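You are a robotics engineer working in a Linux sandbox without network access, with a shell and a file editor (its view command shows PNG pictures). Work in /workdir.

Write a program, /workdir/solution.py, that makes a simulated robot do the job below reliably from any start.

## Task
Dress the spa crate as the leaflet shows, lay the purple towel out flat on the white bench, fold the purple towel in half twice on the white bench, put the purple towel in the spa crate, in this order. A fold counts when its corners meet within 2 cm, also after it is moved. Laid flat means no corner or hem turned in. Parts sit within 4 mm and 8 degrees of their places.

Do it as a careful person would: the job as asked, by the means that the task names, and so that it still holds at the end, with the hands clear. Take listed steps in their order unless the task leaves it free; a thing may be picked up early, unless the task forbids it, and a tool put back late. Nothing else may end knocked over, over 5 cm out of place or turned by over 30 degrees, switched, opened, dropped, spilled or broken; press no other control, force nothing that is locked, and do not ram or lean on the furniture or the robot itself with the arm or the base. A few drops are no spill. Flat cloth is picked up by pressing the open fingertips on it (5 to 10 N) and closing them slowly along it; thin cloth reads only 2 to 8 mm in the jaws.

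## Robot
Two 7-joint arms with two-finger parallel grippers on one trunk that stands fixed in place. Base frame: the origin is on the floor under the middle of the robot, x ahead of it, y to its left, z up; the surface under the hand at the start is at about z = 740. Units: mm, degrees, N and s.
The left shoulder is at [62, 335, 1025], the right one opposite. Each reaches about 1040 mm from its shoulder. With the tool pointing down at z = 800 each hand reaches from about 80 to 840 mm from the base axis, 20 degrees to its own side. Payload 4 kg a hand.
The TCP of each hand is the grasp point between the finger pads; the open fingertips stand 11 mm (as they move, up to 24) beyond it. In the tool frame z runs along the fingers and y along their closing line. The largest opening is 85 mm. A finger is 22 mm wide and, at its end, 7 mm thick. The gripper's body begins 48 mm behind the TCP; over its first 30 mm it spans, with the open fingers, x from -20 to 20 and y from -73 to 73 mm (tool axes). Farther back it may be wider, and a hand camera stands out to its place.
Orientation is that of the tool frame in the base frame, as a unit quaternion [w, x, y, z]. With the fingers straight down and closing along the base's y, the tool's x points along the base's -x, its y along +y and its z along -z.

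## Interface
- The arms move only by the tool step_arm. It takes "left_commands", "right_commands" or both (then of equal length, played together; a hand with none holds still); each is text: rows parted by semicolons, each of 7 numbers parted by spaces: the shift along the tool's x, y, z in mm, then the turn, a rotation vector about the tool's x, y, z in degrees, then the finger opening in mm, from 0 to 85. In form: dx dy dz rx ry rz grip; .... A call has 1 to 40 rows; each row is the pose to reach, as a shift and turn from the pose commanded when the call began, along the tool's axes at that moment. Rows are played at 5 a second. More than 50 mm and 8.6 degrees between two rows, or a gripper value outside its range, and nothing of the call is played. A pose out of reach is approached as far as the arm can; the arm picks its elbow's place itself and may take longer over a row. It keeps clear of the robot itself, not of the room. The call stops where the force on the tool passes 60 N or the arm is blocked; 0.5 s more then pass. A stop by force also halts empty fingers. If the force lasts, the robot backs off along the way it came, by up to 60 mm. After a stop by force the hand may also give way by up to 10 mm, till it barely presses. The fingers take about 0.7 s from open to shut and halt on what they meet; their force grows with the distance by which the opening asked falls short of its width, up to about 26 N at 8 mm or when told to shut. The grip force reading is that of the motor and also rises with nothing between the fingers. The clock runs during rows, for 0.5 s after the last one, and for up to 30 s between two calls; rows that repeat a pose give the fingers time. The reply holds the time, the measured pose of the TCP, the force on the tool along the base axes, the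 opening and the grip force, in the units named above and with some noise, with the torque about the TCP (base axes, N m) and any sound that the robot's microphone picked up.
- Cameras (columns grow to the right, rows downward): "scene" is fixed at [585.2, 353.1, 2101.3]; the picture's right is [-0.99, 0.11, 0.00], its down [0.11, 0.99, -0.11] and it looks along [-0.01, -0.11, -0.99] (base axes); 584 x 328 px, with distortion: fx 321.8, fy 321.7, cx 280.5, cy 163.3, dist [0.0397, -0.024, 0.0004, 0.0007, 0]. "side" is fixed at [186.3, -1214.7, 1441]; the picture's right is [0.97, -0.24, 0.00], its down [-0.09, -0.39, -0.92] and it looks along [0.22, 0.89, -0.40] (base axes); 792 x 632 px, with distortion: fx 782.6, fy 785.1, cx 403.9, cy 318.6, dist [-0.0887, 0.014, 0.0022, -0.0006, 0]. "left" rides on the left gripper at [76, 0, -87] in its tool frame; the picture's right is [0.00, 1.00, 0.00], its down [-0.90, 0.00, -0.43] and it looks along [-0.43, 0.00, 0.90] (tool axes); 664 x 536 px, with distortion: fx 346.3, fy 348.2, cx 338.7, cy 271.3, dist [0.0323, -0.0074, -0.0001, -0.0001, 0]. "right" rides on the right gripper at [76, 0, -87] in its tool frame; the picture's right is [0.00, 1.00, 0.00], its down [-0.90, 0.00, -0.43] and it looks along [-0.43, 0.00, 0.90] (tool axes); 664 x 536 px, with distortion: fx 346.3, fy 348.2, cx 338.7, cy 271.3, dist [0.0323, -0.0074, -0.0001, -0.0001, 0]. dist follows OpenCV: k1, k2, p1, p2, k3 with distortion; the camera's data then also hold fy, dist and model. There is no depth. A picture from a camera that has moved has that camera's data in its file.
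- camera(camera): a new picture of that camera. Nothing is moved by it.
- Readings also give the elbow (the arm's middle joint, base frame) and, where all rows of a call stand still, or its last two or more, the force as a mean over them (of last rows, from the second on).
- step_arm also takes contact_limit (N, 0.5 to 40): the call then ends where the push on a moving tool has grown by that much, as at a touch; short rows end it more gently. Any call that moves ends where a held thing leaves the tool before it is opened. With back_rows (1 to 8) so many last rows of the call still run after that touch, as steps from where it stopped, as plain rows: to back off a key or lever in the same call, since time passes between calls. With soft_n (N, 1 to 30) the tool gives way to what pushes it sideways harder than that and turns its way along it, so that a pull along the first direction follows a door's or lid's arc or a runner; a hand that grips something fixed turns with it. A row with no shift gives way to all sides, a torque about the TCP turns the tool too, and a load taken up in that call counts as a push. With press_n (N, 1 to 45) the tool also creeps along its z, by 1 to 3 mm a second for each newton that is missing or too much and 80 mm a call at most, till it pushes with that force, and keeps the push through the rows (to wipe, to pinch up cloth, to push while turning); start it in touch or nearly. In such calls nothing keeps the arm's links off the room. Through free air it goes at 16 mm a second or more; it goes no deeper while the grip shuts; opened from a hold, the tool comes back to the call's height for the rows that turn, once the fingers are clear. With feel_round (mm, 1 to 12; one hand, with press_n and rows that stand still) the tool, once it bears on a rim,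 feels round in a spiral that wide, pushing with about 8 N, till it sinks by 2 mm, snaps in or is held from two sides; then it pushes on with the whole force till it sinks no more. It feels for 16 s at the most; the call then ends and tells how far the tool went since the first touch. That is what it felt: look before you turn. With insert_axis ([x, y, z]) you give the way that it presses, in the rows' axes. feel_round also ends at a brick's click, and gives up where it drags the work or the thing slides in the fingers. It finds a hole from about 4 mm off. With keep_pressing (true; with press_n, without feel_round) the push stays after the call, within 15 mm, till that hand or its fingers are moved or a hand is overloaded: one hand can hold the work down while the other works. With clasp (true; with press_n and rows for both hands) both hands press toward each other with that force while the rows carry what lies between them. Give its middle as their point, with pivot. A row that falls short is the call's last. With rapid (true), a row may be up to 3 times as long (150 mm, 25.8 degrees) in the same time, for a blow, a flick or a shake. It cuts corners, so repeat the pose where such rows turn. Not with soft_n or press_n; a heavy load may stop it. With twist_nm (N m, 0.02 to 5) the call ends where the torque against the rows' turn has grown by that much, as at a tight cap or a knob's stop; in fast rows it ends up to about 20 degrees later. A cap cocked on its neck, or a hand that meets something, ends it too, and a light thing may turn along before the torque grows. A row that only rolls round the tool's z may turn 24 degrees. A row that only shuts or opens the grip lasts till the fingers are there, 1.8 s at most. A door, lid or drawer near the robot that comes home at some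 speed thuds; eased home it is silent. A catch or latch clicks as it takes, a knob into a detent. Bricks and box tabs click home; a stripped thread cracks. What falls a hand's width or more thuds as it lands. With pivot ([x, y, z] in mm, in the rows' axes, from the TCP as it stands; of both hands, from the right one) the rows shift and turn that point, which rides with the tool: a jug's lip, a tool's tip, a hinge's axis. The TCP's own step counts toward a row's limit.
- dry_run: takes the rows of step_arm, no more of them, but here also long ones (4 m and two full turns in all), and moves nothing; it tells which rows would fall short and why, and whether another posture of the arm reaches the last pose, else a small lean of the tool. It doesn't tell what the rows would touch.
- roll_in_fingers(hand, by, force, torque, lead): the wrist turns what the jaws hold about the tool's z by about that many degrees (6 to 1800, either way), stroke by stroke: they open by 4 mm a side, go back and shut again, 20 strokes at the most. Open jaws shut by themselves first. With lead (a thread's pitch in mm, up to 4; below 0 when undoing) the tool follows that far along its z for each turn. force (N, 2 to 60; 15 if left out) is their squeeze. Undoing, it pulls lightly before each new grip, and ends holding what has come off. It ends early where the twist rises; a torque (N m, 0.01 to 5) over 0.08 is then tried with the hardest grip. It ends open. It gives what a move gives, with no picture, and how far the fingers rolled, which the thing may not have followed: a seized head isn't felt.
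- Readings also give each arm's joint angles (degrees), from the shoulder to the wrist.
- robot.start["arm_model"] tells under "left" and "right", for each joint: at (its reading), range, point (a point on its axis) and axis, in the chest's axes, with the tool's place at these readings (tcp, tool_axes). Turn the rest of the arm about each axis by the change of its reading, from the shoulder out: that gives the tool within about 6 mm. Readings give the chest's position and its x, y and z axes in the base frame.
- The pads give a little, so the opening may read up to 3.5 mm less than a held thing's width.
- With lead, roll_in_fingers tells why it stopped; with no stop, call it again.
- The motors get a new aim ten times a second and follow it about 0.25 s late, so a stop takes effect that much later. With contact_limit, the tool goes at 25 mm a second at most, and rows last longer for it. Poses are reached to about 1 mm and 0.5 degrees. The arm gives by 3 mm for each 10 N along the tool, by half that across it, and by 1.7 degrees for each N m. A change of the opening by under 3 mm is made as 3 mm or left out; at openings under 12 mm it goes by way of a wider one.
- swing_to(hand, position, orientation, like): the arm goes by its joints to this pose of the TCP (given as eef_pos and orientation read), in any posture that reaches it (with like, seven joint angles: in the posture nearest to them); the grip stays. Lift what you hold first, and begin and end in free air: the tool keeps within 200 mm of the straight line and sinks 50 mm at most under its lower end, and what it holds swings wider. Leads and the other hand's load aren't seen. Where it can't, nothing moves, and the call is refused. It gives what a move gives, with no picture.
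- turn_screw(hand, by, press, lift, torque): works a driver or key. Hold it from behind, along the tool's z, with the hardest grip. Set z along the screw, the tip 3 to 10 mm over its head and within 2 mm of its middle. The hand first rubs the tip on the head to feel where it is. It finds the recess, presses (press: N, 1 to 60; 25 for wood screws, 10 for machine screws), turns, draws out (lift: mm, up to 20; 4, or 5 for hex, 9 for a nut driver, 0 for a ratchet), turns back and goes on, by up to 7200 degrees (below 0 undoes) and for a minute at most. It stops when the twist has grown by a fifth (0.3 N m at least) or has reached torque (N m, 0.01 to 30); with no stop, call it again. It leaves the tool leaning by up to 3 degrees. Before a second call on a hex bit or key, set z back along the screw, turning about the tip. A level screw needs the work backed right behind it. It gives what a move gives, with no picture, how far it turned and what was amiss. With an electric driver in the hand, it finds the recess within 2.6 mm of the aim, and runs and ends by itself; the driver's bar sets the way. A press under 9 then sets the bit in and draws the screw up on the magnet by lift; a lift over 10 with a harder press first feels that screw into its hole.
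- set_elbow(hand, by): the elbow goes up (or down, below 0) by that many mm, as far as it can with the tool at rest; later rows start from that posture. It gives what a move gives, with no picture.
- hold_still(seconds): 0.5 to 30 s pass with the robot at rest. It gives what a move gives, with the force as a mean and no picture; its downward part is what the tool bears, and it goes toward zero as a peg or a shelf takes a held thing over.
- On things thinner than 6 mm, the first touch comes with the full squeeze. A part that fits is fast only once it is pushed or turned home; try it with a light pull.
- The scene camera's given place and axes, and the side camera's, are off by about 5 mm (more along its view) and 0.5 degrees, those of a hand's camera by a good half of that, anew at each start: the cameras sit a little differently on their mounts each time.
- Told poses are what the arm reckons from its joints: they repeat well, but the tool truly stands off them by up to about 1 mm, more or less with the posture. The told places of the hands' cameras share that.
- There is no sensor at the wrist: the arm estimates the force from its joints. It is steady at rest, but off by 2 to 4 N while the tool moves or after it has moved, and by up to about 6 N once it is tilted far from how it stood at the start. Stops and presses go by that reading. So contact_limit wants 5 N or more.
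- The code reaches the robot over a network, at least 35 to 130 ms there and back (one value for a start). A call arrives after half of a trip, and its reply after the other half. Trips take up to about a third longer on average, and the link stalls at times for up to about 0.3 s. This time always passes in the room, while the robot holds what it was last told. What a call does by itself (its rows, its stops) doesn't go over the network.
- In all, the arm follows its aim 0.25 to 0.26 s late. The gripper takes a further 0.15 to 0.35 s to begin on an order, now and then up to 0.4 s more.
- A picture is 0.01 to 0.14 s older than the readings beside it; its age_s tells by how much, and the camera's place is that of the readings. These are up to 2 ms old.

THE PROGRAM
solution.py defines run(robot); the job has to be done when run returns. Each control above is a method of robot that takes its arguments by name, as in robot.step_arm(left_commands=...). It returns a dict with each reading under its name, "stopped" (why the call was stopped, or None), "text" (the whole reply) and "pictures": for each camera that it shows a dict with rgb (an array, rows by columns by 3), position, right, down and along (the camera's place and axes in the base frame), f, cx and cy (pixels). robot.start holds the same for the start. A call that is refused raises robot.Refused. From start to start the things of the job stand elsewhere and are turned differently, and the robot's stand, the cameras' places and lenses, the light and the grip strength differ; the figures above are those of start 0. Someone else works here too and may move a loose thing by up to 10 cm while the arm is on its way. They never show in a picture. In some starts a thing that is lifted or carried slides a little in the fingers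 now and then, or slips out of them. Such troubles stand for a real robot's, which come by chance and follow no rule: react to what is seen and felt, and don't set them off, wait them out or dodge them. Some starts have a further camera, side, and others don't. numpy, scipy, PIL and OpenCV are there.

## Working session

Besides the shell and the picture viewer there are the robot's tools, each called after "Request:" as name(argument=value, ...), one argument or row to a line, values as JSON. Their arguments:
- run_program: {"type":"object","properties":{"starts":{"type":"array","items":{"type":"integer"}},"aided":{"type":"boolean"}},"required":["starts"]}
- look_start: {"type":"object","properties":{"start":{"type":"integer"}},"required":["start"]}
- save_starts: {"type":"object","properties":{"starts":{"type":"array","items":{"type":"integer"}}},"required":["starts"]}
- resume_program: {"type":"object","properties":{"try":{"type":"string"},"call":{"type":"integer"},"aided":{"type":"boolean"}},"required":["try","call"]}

Start 0 reads:
time: 0.0
left_eef_pos: [512.6, 360.7, 995.0]
left_orientation: [0.0, 0.001, 1.0, 0.0]
left_force: [0.0, 0.0, 0.0]
left_moment: [0.0, 0.0, 0.0]
left_opening: 85.2
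left_gripper_force: 0.1
left_joint angles: [27.1, 26.5, 47.2, 89.5, -20.0, 72.9, -156.9]
left_elbow: [233.9, 249.0, 1398.9]
right_eef_pos: [376.0, -7.6, 1085.7]
right_orientation: [0.001, -0.001, 1.0, 0.0]
right_force: [0.0, 0.0, 0.0]
right_moment: [0.0, 0.0, 0.0]
right_opening: 85.2
right_gripper_force: 0.0
right_joint angles: [46.6, 19.1, 1.8, 75.9, -0.5, 85.0, 135.2]
right_elbow: [158.1, -234.1, 1422.1]
chest position: [-0.0, -0.0, 1024.9]
chest axes: [[1.0, -0.0002, 0.0], [0.0002, 1.0, 0.0], [0.0, 0.0, 1.0]]
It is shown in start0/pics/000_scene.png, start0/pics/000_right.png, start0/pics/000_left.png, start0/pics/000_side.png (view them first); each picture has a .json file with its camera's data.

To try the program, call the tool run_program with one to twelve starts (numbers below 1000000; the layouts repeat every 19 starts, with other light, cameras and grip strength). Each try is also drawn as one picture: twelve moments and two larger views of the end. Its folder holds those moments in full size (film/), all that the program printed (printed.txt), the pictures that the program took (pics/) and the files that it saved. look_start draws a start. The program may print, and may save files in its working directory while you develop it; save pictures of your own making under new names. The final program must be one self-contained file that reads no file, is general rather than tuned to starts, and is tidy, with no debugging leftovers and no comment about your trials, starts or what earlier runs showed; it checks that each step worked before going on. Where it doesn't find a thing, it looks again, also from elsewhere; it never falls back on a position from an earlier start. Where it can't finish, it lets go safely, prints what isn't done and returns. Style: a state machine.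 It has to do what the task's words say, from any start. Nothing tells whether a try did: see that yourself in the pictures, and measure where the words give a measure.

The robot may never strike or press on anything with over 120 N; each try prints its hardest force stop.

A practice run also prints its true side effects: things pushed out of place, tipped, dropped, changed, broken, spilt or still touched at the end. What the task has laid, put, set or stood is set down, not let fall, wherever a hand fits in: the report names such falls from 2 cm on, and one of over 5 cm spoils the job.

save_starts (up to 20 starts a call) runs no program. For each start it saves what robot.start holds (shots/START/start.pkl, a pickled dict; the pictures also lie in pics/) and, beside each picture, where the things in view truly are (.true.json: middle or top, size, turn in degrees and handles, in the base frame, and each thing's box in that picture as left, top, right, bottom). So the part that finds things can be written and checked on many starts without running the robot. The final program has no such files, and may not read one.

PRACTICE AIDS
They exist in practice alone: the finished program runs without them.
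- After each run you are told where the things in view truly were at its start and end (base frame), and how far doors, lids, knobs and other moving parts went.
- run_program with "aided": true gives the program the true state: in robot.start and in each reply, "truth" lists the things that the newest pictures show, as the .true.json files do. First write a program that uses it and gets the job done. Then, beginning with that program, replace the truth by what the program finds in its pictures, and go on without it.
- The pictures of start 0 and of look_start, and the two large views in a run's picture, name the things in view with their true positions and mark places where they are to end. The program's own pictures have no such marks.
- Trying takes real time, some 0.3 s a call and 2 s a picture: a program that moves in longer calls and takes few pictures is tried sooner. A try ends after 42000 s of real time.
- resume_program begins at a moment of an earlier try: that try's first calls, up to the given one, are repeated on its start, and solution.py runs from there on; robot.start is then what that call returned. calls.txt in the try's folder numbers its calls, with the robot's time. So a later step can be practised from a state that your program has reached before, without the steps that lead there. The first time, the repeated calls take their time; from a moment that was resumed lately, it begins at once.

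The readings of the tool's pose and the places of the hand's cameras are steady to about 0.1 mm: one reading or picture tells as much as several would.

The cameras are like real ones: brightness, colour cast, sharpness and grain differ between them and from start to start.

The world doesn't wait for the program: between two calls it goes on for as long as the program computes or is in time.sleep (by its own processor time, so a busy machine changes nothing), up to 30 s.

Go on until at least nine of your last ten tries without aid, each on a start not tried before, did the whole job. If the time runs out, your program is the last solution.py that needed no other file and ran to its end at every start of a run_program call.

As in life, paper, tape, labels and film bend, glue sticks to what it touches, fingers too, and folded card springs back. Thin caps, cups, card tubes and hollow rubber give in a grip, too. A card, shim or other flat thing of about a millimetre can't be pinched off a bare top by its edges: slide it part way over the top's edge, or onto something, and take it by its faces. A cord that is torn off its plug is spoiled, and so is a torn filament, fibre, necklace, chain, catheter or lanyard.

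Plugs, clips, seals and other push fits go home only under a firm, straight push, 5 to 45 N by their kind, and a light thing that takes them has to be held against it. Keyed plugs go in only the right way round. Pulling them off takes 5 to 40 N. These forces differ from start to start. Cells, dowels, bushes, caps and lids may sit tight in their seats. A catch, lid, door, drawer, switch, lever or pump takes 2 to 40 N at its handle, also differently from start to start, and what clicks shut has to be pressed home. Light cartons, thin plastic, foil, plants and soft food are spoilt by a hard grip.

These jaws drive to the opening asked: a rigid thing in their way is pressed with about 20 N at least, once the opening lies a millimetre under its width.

```bash
cd /workdir; ls -laR . | head -50; cat start0/pics/*.json; nproc; free -g; python3 -c "import cv2, numpy, scipy; print(cv2.__version__, numpy.__version__, scipy.__version__)"
```

```text
.:
total 16
drwxr-xr-x  4 agent agent 4096 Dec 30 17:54 .
drwxr-xr-x 22 root  root  4096 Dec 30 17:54 ..
drwxr-xr-x  2 agent agent 4096 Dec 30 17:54 pics
drwxr-xr-x  3 agent agent 4096 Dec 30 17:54 start0

./pics:
total 8
drwxr-xr-x 2 agent agent 4096 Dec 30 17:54 .
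drwxr-xr-x 4 agent agent 4096 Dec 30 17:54 ..

./start0:
total 12
drwxr-xr-x 3 agent agent 4096 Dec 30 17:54 .
drwxr-xr-x 4 agent agent 4096 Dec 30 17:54 ..
drwxr-xr-x 2 agent agent 4096 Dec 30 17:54 pics

./start0/pics:
total 1696
drwxr-xr-x 2 agent agent   4096 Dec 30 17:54 .
drwxr-xr-x 3 agent agent   4096 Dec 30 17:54 ..
-rw-r--r-- 1 agent agent    274 Jan  1  1970 000_left.json
-rw-r--r-- 1 agent agent 413091 Jan  1  1970 000_left.png
-rw-r--r-- 1 agent agent    269 Jan  1  1970 000_right.json
-rw-r--r-- 1 agent agent 388276 Jan  1  1970 000_right.png
-rw-r--r-- 1 agent agent    272 Jan  1  1970 000_scene.json
-rw-r--r-- 1 agent agent 287919 Jan  1  1970 000_scene.png
-rw-r--r-- 1 agent agent    275 Jan  1  1970 000_side.json
-rw-r--r-- 1 agent agent 616885 Jan  1  1970 000_side.png
{"position": [436.6, 360.4, 1081.8], "right": [0.0008, 1.0, 0.0002], "down": [0.9027, -0.0008, 0.4303], "along": [0.4303, -0.0001, -0.9027], "f": 346.3, "cx": 338.7, "cy": 271.3, "fy": 348.2, "dist": [0.0323, -0.0074, -0.0001, -0.0001, 0], "model": "radial", "age_s": 0.031}{"position": [298.9, -7.3, 1172.8], "right": [-0.001, 1.0, 0.0006], "down": [0.9024, 0.0007, 0.431], "along": [0.431, 0.0009, -0.9024], "f": 346.3, "cx": 338.7, "cy": 271.3, "fy": 348.2, "dist": [0.0323, -0.0074, -0.0001, -0.0001, 0], "model": "radial", "age_s": 0.032}{"position": [585.2, 353.1, 2101.3], "right": [-0.9943, 0.1068, 0.0], "down": [0.1061, 0.9883, -0.1096], "along": [-0.0117, -0.1089, -0.994], "f": 321.8, "cx": 280.5, "cy": 163.3, "fy": 321.7, "dist": [0.0397, -0.024, 0.0004, 0.0007, 0], "model": "radial", "age_s": 0.078}{"position": [186.3, -1214.7, 1441.0], "right": [0.9716, -0.2367, 0.0], "down": [-0.0941, -0.386, -0.9177], "along": [0.2172, 0.8916, -0.3973], "f": 782.6, "cx": 403.9, "cy": 318.6, "fy":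 785.1, "dist": [-0.0887, 0.014, 0.0022, -0.0006, 0], "model": "radial", "age_s": 0.049}2
               total        used        free      shared  buff/cache   available
Mem:               3           0           3           0           0           3
Swap:              0           0           0
4.12.0 2.3.5 1.16.1
```

View /workdir/start0/pics/000_scene.png

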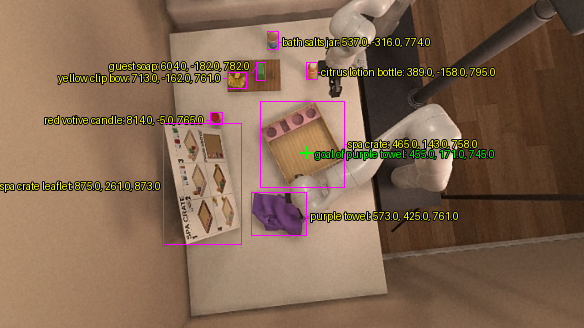

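View /workdir/start0/pics/000_right.png

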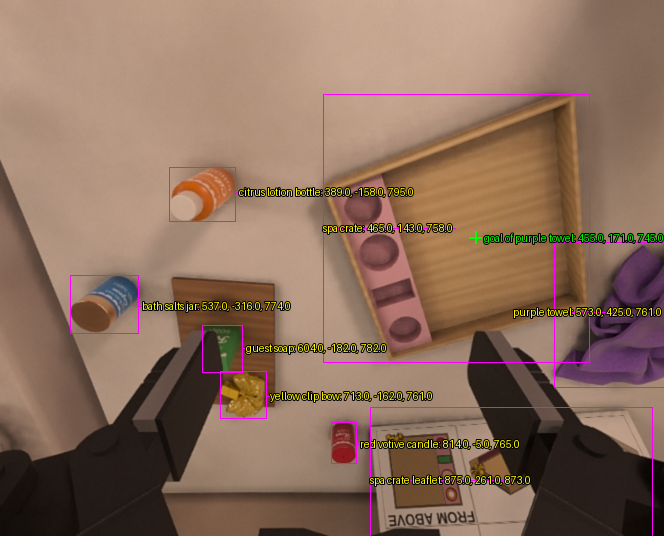

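View /workdir/start0/pics/000_left.png

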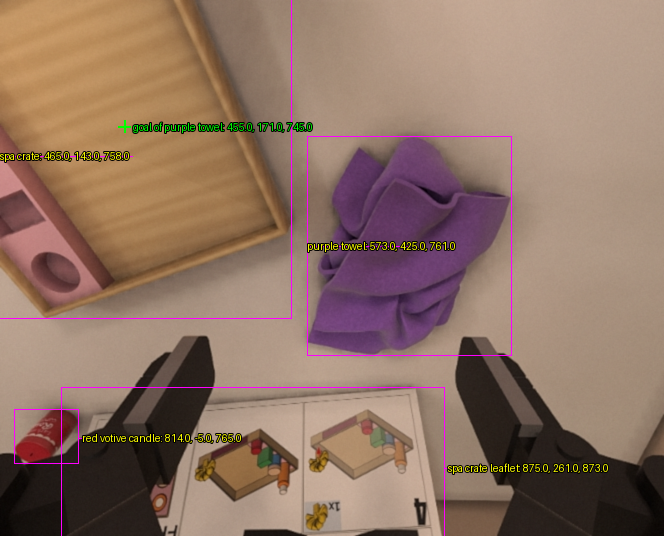

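View /workdir/start0/pics/000_side.png

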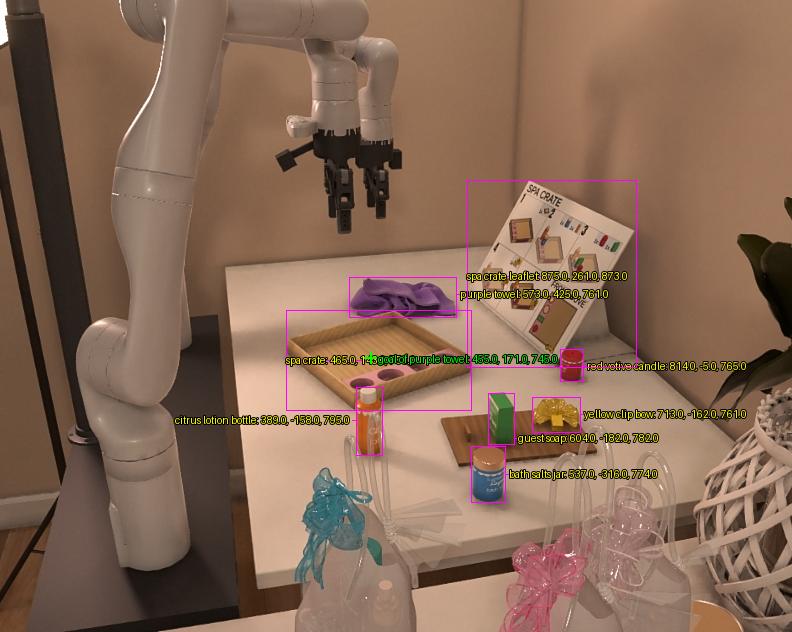

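Request:
save_starts(
  starts=[0,1,2,3,4,5,6,7,8,9,10,11,12,13,14,15,16,17,18],
)

```text
shots/0: start.pkl, pics/000_scene.true.json, pics/000_right.true.json, pics/000_left.true.json, pics/000_side.true.json
shots/1: start.pkl, pics/000_scene.true.json, pics/000_right.true.json, pics/000_left.true.json, pics/000_side.true.json
shots/2: start.pkl, pics/000_scene.true.json, pics/000_right.true.json, pics/000_left.true.json, pics/000_side.true.json
shots/3: start.pkl, pics/000_scene.true.json, pics/000_right.true.json, pics/000_left.true.json, pics/000_side.true.json
shots/4: start.pkl, pics/000_scene.true.json, pics/000_right.true.json, pics/000_left.true.json, pics/000_side.true.json
shots/5: start.pkl, pics/000_scene.true.json, pics/000_right.true.json, pics/000_left.true.json, pics/000_side.true.json
shots/6: start.pkl, pics/000_scene.true.json, pics/000_right.true.json, pics/000_left.true.json, pics/000_side.true.json
shots/7: start.pkl, pics/000_scene.true.json, pics/000_right.true.json, pics/000_left.true.json, pics/000_side.true.json
shots/8: start.pkl, pics/000_scene.true.json, pics/000_right.true.json, pics/000_left.true.json, pics/000_side.true.json
shots/9: start.pkl, pics/000_scene.true.json, pics/000_right.true.json, pics/000_left.true.json, pics/000_side.true.json
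shots/10: start.pkl, pics/000_scene.true.json, pics/000_right.true.json, pics/000_left.true.json, pics/000_side.true.json
shots/11: start.pkl, pics/000_scene.true.json, pics/000_right.true.json, pics/000_left.true.json, pics/000_side.true.json
shots/12: start.pkl, pics/000_scene.true.json, pics/000_right.true.json, pics/000_left.true.json, pics/000_side.true.json
shots/13: start.pkl, pics/000_scene.true.json, pics/000_right.true.json, pics/000_left.true.json, pics/000_side.true.json
shots/14: start.pkl, pics/000_scene.true.json, pics/000_right.true.json, pics/000_left.true.json, pics/000_side.true.json
shots/15: start.pkl, pics/000_scene.true.json, pics/000_right.true.json, pics/000_left.true.json, pics/000_side.true.json
shots/16: start.pkl, pics/000_scene.true.json, pics/000_right.true.json, pics/000_left.true.json, pics/000_side.true.json
shots/17: start.pkl, pics/000_scene.true.json, pics/000_right.true.json, pics/000_left.true.json, pics/000_side.true.json
shots/18: start.pkl, pics/000_scene.true.json, pics/000_right.true.json, pics/000_left.true.json, pics/000_side.true.json
```

```bash
cd /workdir; ls -R shots/0; for f in shots/0/pics/*.true.json; do echo $f; cat $f; echo; done; python3 -c "
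import pickle
d=pickle.load(open('shots/0/start.pkl','rb'))
for k,v in d.items():
    if k=='pictures':
        for c,p in v.items(): print(c,{a:(b if a!='rgb' else b.shape) for a,b in p.items()})
    else: print(k,repr(v))
"
```

```text
shots/0:
pics
start.pkl

shots/0/pics:
000_left.json
000_left.png
000_left.true.json
000_right.json
000_right.png
000_right.true.json
000_scene.json
000_scene.png
000_scene.true.json
000_side.json
000_side.png
000_side.true.json
shots/0/pics/000_left.true.json
{"time_s": 0.0, "things": [{"name": "spa crate", "centre": [465.0, 143.0, 758.0], "size": [270.0, 262.0, 36.0], "yaw": 110.0, "tilt": 0, "foot_top_z": [740.0, 776.0], "box": [-5, -8, 291, 318]}, {"name": "citrus lotion bottle", "centre": [389.0, -158.0, 795.0], "size": [40.0, 40.0, 110.0], "yaw": -134.0, "tilt": 0, "foot_top_z": [740.0, 850.0]}, {"name": "bath salts jar", "centre": [537.0, -316.0, 774.0], "size": [46.0, 46.0, 68.0], "yaw": -156.0, "tilt": 0, "foot_top_z": [740.0, 808.0]}, {"name": "guest soap", "centre": [604.0, -182.0, 782.0], "size": [50.0, 26.0, 68.0], "yaw": -92.0, "tilt": 0, "foot_top_z": [748.0, 816.0]}, {"name": "red votive candle", "centre": [814.0, -5.0, 765.0], "size": [40.0, 40.0, 50.0], "yaw": 92.0, "tilt": 0, "foot_top_z": [740.0, 790.0], "box": [14, 409, 78, 463]}, {"name": "yellow clip bow", "centre": [713.0, -162.0, 761.0], "size": [79.0, 35.0, 70.0], "yaw": 162.0, "tilt": 80, "foot_top_z": [737.0, 784.0]}, {"name": "purple towel", "centre": [573.0, 425.0, 761.0], "corners": [[703.0, 408.0, 743.0], [512.0, 520.0, 755.0], [469.0, 380.0, 745.0], [685.0, 324.0, 746.0]], "top_z": 805.0, "own_corners": [[469.0, 380.0, 745.0], [573.0, 347.0, 745.0], [685.0, 324.0, 746.0], [488.0, 408.0, 794.0]], "lies_open": 0.28, "box": [307, 136, 511, 355]}, {"name": "white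 bench", "top": [588.0, 190.0, 740.0], "size": [1180.0, 780.0], "yaw": -90.0}, {"name": "spa crate", "top": [455.0, 171.0, 745.0], "size": [194.0, 248.0], "yaw": 110.0}, {"name": "spa crate leaflet", "centre": [875.0, 261.0, 873.0], "size": [420.0, 193.0, 265.0], "yaw": -84.0, "tilt": 0, "foot_top_z": [740.0, 1005.0], "box": [61, 387, 444, 549]}]}
shots/0/pics/000_right.true.json
{"time_s": 0.0, "things": [{"name": "spa crate", "centre": [465.0, 143.0, 758.0], "size": [270.0, 262.0, 36.0], "yaw": 110.0, "tilt": 0, "foot_top_z": [740.0, 776.0], "box": [323, 94, 589, 362]}, {"name": "citrus lotion bottle", "centre": [389.0, -158.0, 795.0], "size": [40.0, 40.0, 110.0], "yaw": -134.0, "tilt": 0, "foot_top_z": [740.0, 850.0], "box": [169, 167, 235, 221]}, {"name": "bath salts jar", "centre": [537.0, -316.0, 774.0], "size": [46.0, 46.0, 68.0], "yaw": -156.0, "tilt": 0, "foot_top_z": [740.0, 808.0], "box": [70, 275, 138, 333]}, {"name": "guest soap", "centre": [604.0, -182.0, 782.0], "size": [50.0, 26.0, 68.0], "yaw": -92.0, "tilt": 0, "foot_top_z": [748.0, 816.0], "box": [202, 325, 242, 372]}, {"name": "red votive candle", "centre": [814.0, -5.0, 765.0], "size": [40.0, 40.0, 50.0], "yaw": 92.0, "tilt": 0, "foot_top_z": [740.0, 790.0], "box": [331, 422, 356, 463]}, {"name": "yellow clip bow", "centre": [713.0, -162.0, 761.0], "size": [79.0, 35.0, 70.0], "yaw": 162.0, "tilt": 80, "foot_top_z": [737.0, 784.0], "box": [220, 371, 266, 418]}, {"name": "purple towel", "centre": [573.0, 425.0, 761.0], "corners": [[703.0, 408.0, 743.0], [512.0, 520.0, 755.0], [469.0, 380.0, 745.0], [685.0, 324.0, 746.0]], "top_z": 805.0, "own_corners": [[469.0, 380.0, 745.0], [573.0, 347.0, 745.0], [685.0, 324.0, 746.0], [488.0, 408.0, 794.0]], "lies_open": 0.28, "box": [554, 242, 680, 387]}, {"name":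 "white bench", "top": [588.0, 190.0, 740.0], "size": [1180.0, 780.0], "yaw": -90.0}, {"name": "spa crate", "top": [455.0, 171.0, 745.0], "size": [194.0, 248.0], "yaw": 110.0}, {"name": "spa crate leaflet", "centre": [875.0, 261.0, 873.0], "size": [420.0, 193.0, 265.0], "yaw": -84.0, "tilt": 0, "foot_top_z": [740.0, 1005.0], "box": [370, 407, 652, 549]}]}
shots/0/pics/000_scene.true.json
{"time_s": 0.0, "things": [{"name": "spa crate", "centre": [465.0, 143.0, 758.0], "size": [270.0, 262.0, 36.0], "yaw": 110.0, "tilt": 0, "foot_top_z": [740.0, 776.0], "box": [260, 101, 344, 187]}, {"name": "citrus lotion bottle", "centre": [389.0, -158.0, 795.0], "size": [40.0, 40.0, 110.0], "yaw": -134.0, "tilt": 0, "foot_top_z": [740.0, 850.0], "box": [306, 62, 317, 79]}, {"name": "bath salts jar", "centre": [537.0, -316.0, 774.0], "size": [46.0, 46.0, 68.0], "yaw": -156.0, "tilt": 0, "foot_top_z": [740.0, 808.0], "box": [267, 31, 278, 49]}, {"name": "guest soap", "centre": [604.0, -182.0, 782.0], "size": [50.0, 26.0, 68.0], "yaw": -92.0, "tilt": 0, "foot_top_z": [748.0, 816.0], "box": [256, 62, 265, 80]}, {"name": "red votive candle", "centre": [814.0, -5.0, 765.0], "size": [40.0, 40.0, 50.0], "yaw": 92.0, "tilt": 0, "foot_top_z": [740.0, 790.0], "box": [210, 112, 222, 124]}, {"name": "yellow clip bow", "centre": [713.0, -162.0, 761.0], "size": [79.0, 35.0, 70.0], "yaw": 162.0, "tilt": 80, "foot_top_z": [737.0, 784.0], "box": [227, 72, 246, 88]}, {"name": "purple towel", "centre": [573.0, 425.0, 761.0], "corners": [[703.0, 408.0, 743.0], [512.0, 520.0, 755.0], [469.0, 380.0, 745.0], [685.0, 324.0, 746.0]], "top_z": 805.0, "own_corners": [[469.0, 380.0, 745.0], [573.0, 347.0, 745.0], [685.0, 324.0, 746.0], [488.0, 408.0, 794.0]], "lies_open": 0.28, "box": [251, 192, 306, 235]}, {"name":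 "white bench", "top": [588.0, 190.0, 740.0], "size": [1180.0, 780.0], "yaw": -90.0}, {"name": "spa crate", "top": [455.0, 171.0, 745.0], "size": [194.0, 248.0], "yaw": 110.0}, {"name": "spa crate leaflet", "centre": [875.0, 261.0, 873.0], "size": [420.0, 193.0, 265.0], "yaw": -84.0, "tilt": 0, "foot_top_z": [740.0, 1005.0], "box": [163, 123, 241, 244]}]}
shots/0/pics/000_side.true.json
{"time_s": 0.0, "things": [{"name": "spa crate", "centre": [465.0, 143.0, 758.0], "size": [270.0, 262.0, 36.0], "yaw": 110.0, "tilt": 0, "foot_top_z": [740.0, 776.0], "box": [286, 310, 471, 410]}, {"name": "citrus lotion bottle", "centre": [389.0, -158.0, 795.0], "size": [40.0, 40.0, 110.0], "yaw": -134.0, "tilt": 0, "foot_top_z": [740.0, 850.0], "box": [356, 387, 382, 455]}, {"name": "bath salts jar", "centre": [537.0, -316.0, 774.0], "size": [46.0, 46.0, 68.0], "yaw": -156.0, "tilt": 0, "foot_top_z": [740.0, 808.0], "box": [471, 446, 505, 502]}, {"name": "guest soap", "centre": [604.0, -182.0, 782.0], "size": [50.0, 26.0, 68.0], "yaw": -92.0, "tilt": 0, "foot_top_z": [748.0, 816.0], "box": [488, 393, 514, 444]}, {"name": "red votive candle", "centre": [814.0, -5.0, 765.0], "size": [40.0, 40.0, 50.0], "yaw": 92.0, "tilt": 0, "foot_top_z": [740.0, 790.0], "box": [560, 349, 583, 381]}, {"name": "yellow clip bow", "centre": [713.0, -162.0, 761.0], "size": [79.0, 35.0, 70.0], "yaw": 162.0, "tilt": 80, "foot_top_z": [737.0, 784.0], "box": [532, 397, 580, 432]}, {"name": "purple towel", "centre": [573.0, 425.0, 761.0], "corners": [[703.0, 408.0, 743.0], [512.0, 520.0, 755.0], [469.0, 380.0, 745.0], [685.0, 324.0, 746.0]], "top_z": 805.0, "own_corners": [[469.0, 380.0, 745.0], [573.0, 347.0, 745.0], [685.0, 324.0, 746.0], [488.0, 408.0, 794.0]], "lies_open": 0.28, "box": [349, 277, 456, 317]},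 {"name": "white bench", "top": [588.0, 190.0, 740.0], "size": [1180.0, 780.0], "yaw": -90.0}, {"name": "spa crate", "top": [455.0, 171.0, 745.0], "size": [194.0, 248.0], "yaw": 110.0}, {"name": "spa crate leaflet", "centre": [875.0, 261.0, 873.0], "size": [420.0, 193.0, 265.0], "yaw": -84.0, "tilt": 0, "foot_top_z": [740.0, 1005.0], "box": [467, 180, 636, 367]}]}
stopped None
text 'time: 0.0\nleft_eef_pos: [512.6, 360.7, 995.0]\nleft_orientation: [0.0, 0.001, 1.0, 0.0]\nleft_force: [0.0, 0.0, 0.0]\nleft_moment: [0.0, 0.0, 0.0]\nleft_opening: 85.2\nleft_gripper_force: 0.1\nleft_joint angles: [27.1, 26.5, 47.2, 89.5, -20.0, 72.9, -156.9]\nleft_elbow: [233.9, 249.0, 1398.9]\nright_eef_pos: [376.0, -7.6, 1085.7]\nright_orientation: [0.001, -0.001, 1.0, 0.0]\nright_force: [0.0, 0.0, 0.0]\nright_moment: [0.0, 0.0, 0.0]\nright_opening: 85.2\nright_gripper_force: 0.0\nright_joint angles: [46.6, 19.1, 1.8, 75.9, -0.5, 85.0, 135.2]\nright_elbow: [158.1, -234.1, 1422.1]\nchest position: [-0.0, -0.0, 1024.9]\nchest axes: [[1.0, -0.0002, 0.0], [0.0002, 1.0, 0.0], [0.0, 0.0, 1.0]]'
time 0.0
left_eef_pos [512.6, 360.7, 995.0]
left_orientation [0.0, 0.001, 1.0, 0.0]
left_force [0.0, 0.0, 0.0]
left_moment [0.0, 0.0, 0.0]
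left_opening 85.2
left_gripper_force 0.1
left_joint angles [27.1, 26.5, 47.2, 89.5, -20.0, 72.9, -156.9]
left_elbow [233.9, 249.0, 1398.9]
right_eef_pos [376.0, -7.6, 1085.7]
right_orientation [0.001, -0.001, 1.0, 0.0]
right_force [0.0, 0.0, 0.0]
right_moment [0.0, 0.0, 0.0]
right_opening 85.2
right_gripper_force 0.0
right_joint angles [46.6, 19.1, 1.8, 75.9, -0.5, 85.0, 135.2]
right_elbow [158.1, -234.1, 1422.1]
chest position [-0.0, -0.0, 1024.9]
chest axes [[1.0, -0.0002, 0.0], [0.0002, 1.0, 0.0], [0.0, 0.0, 1.0]]
scene {'position': array([ 585.2,  353.1, 2101.3]), 'right': array([-0.9943,  0.1068,  0.    ]), 'down': array([ 0.1061,  0.9883, -0.1096]), 'along': array([-0.0117, -0.1089, -0.994 ]), 'f': 321.8, 'cx': 280.5, 'cy': 163.3, 'fy': 321.7, 'dist': array([ 0.0397, -0.024 ,  0.0004,  0.0007,  0.    ]), 'model': 'radial', 'age_s': 0.078, 'rgb': (328, 584, 3)}
right {'position': array([ 298.9,   -7.3, 1172.8]), 'right': array([-1.e-03,  1.e+00,  6.e-04]), 'down': array([9.024e-01, 7.000e-04, 4.310e-01]), 'along': array([ 4.310e-01,  9.000e-04, -9.024e-01]), 'f': 346.3, 'cx': 338.7, 'cy': 271.3, 'fy': 348.2, 'dist': array([ 0.0323, -0.0074, -0.0001, -0.0001,  0.    ]), 'model': 'radial', 'age_s': 0.032, 'rgb': (536, 664, 3)}
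left {'position': array([ 436.6,  360.4, 1081.8]), 'right': array([8.e-04, 1.e+00, 2.e-04]), 'down': array([ 9.027e-01, -8.000e-04,  4.303e-01]), 'along': array([ 4.303e-01, -1.000e-04, -9.027e-01]), 'f': 346.3, 'cx': 338.7, 'cy': 271.3, 'fy': 348.2, 'dist': array([ 0.0323, -0.0074, -0.0001, -0.0001,  0.    ]), 'model': 'radial', 'age_s': 0.031, 'rgb': (536, 664, 3)}
side {'position': array([  186.3, -1214.7,  1441. ]), 'right': array([ 0.9716, -0.2367,  0.    ]), 'down': array([-0.0941, -0.386 , -0.9177]), 'along': array([ 0.2172,  0.8916, -0.3973]), 'f': 782.6, 'cx': 403.9, 'cy': 318.6, 'fy': 785.1, 'dist': array([-0.0887,  0.014 ,  0.0022, -0.0006,  0.    ]), 'model': 'radial', 'age_s': 0.049, 'rgb': (632, 792, 3)}
arm_model {'left': {'at': [27.06, 26.51, 47.17, 89.45, -20.03, 72.85, -156.9], 'range': [[-175.0, 175.0], [-126.0, 126.0], [-175.0, 175.0], [2.0, 145.0], [-175.0, 175.0], [-117.0, 117.0], [-175.0, 175.0]], 'point': [[60.0, 330.0, -128.4], [62.4, 334.8, 0.0], [149.0, 297.7, 188.3], [234.4, 249.3, 374.4], [419.3, 321.5, 310.9], [512.5, 361.0, 279.6], [512.6, 360.9, 112.2]], 'axis': [[0.0, 0.0, -1.0], [0.455, 0.8905, 0.0], [0.3975, -0.2031, 0.8949], [-0.2751, 0.904, 0.3274], [0.8791, 0.3744, -0.2949], [-0.3918, 0.9201, 0.0001], [0.0, 0.0, -1.0]], 'slides': [False, False, False, False, False, False, False], 'tcp': [512.6, 360.9, -29.9], 'tool_axes': [[-1.0, 0.0007, 0.0], [0.0007, 1.0, 0.0], [0.0, 0.0, -1.0]]}, 'right': {'at': [46.63, 19.08, 1.77, 75.88, -0.55, 85.0, 135.15], 'range': [[-175.0, 175.0], [-126.0, 126.0], [-175.0, 175.0], [2.0, 145.0], [-175.0, 175.0], [-117.0, 117.0], [-175.0, 175.0]], 'point': [[60.0, -330.0, -128.4], [63.9, -333.7, 0.0], [115.8, -288.1, 198.8], [158.5, -233.6, 397.6], [301.0, -82.5, 379.6], [375.7, -7.9, 370.4], [375.7, -7.7, 203.0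]], 'axis': [[0.0, 0.0, 1.0], [-0.7269, 0.6867, 0.0], [-0.2244, -0.2376, -0.9451], [-0.7065, 0.7076, -0.0101], [-0.7056, -0.7033, 0.0862], [-0.706, 0.7082, -0.0006], [-0.0011, -0.0003, 1.0]], 'slides': [False, False, False, False, False, False, False], 'tcp': [375.9, -7.7, 60.9], 'tool_axes': [[-1.0, -0.0011, -0.0011], [-0.0011, 1.0, 0.0003], [0.0011, 0.0003, -1.0]]}}
```

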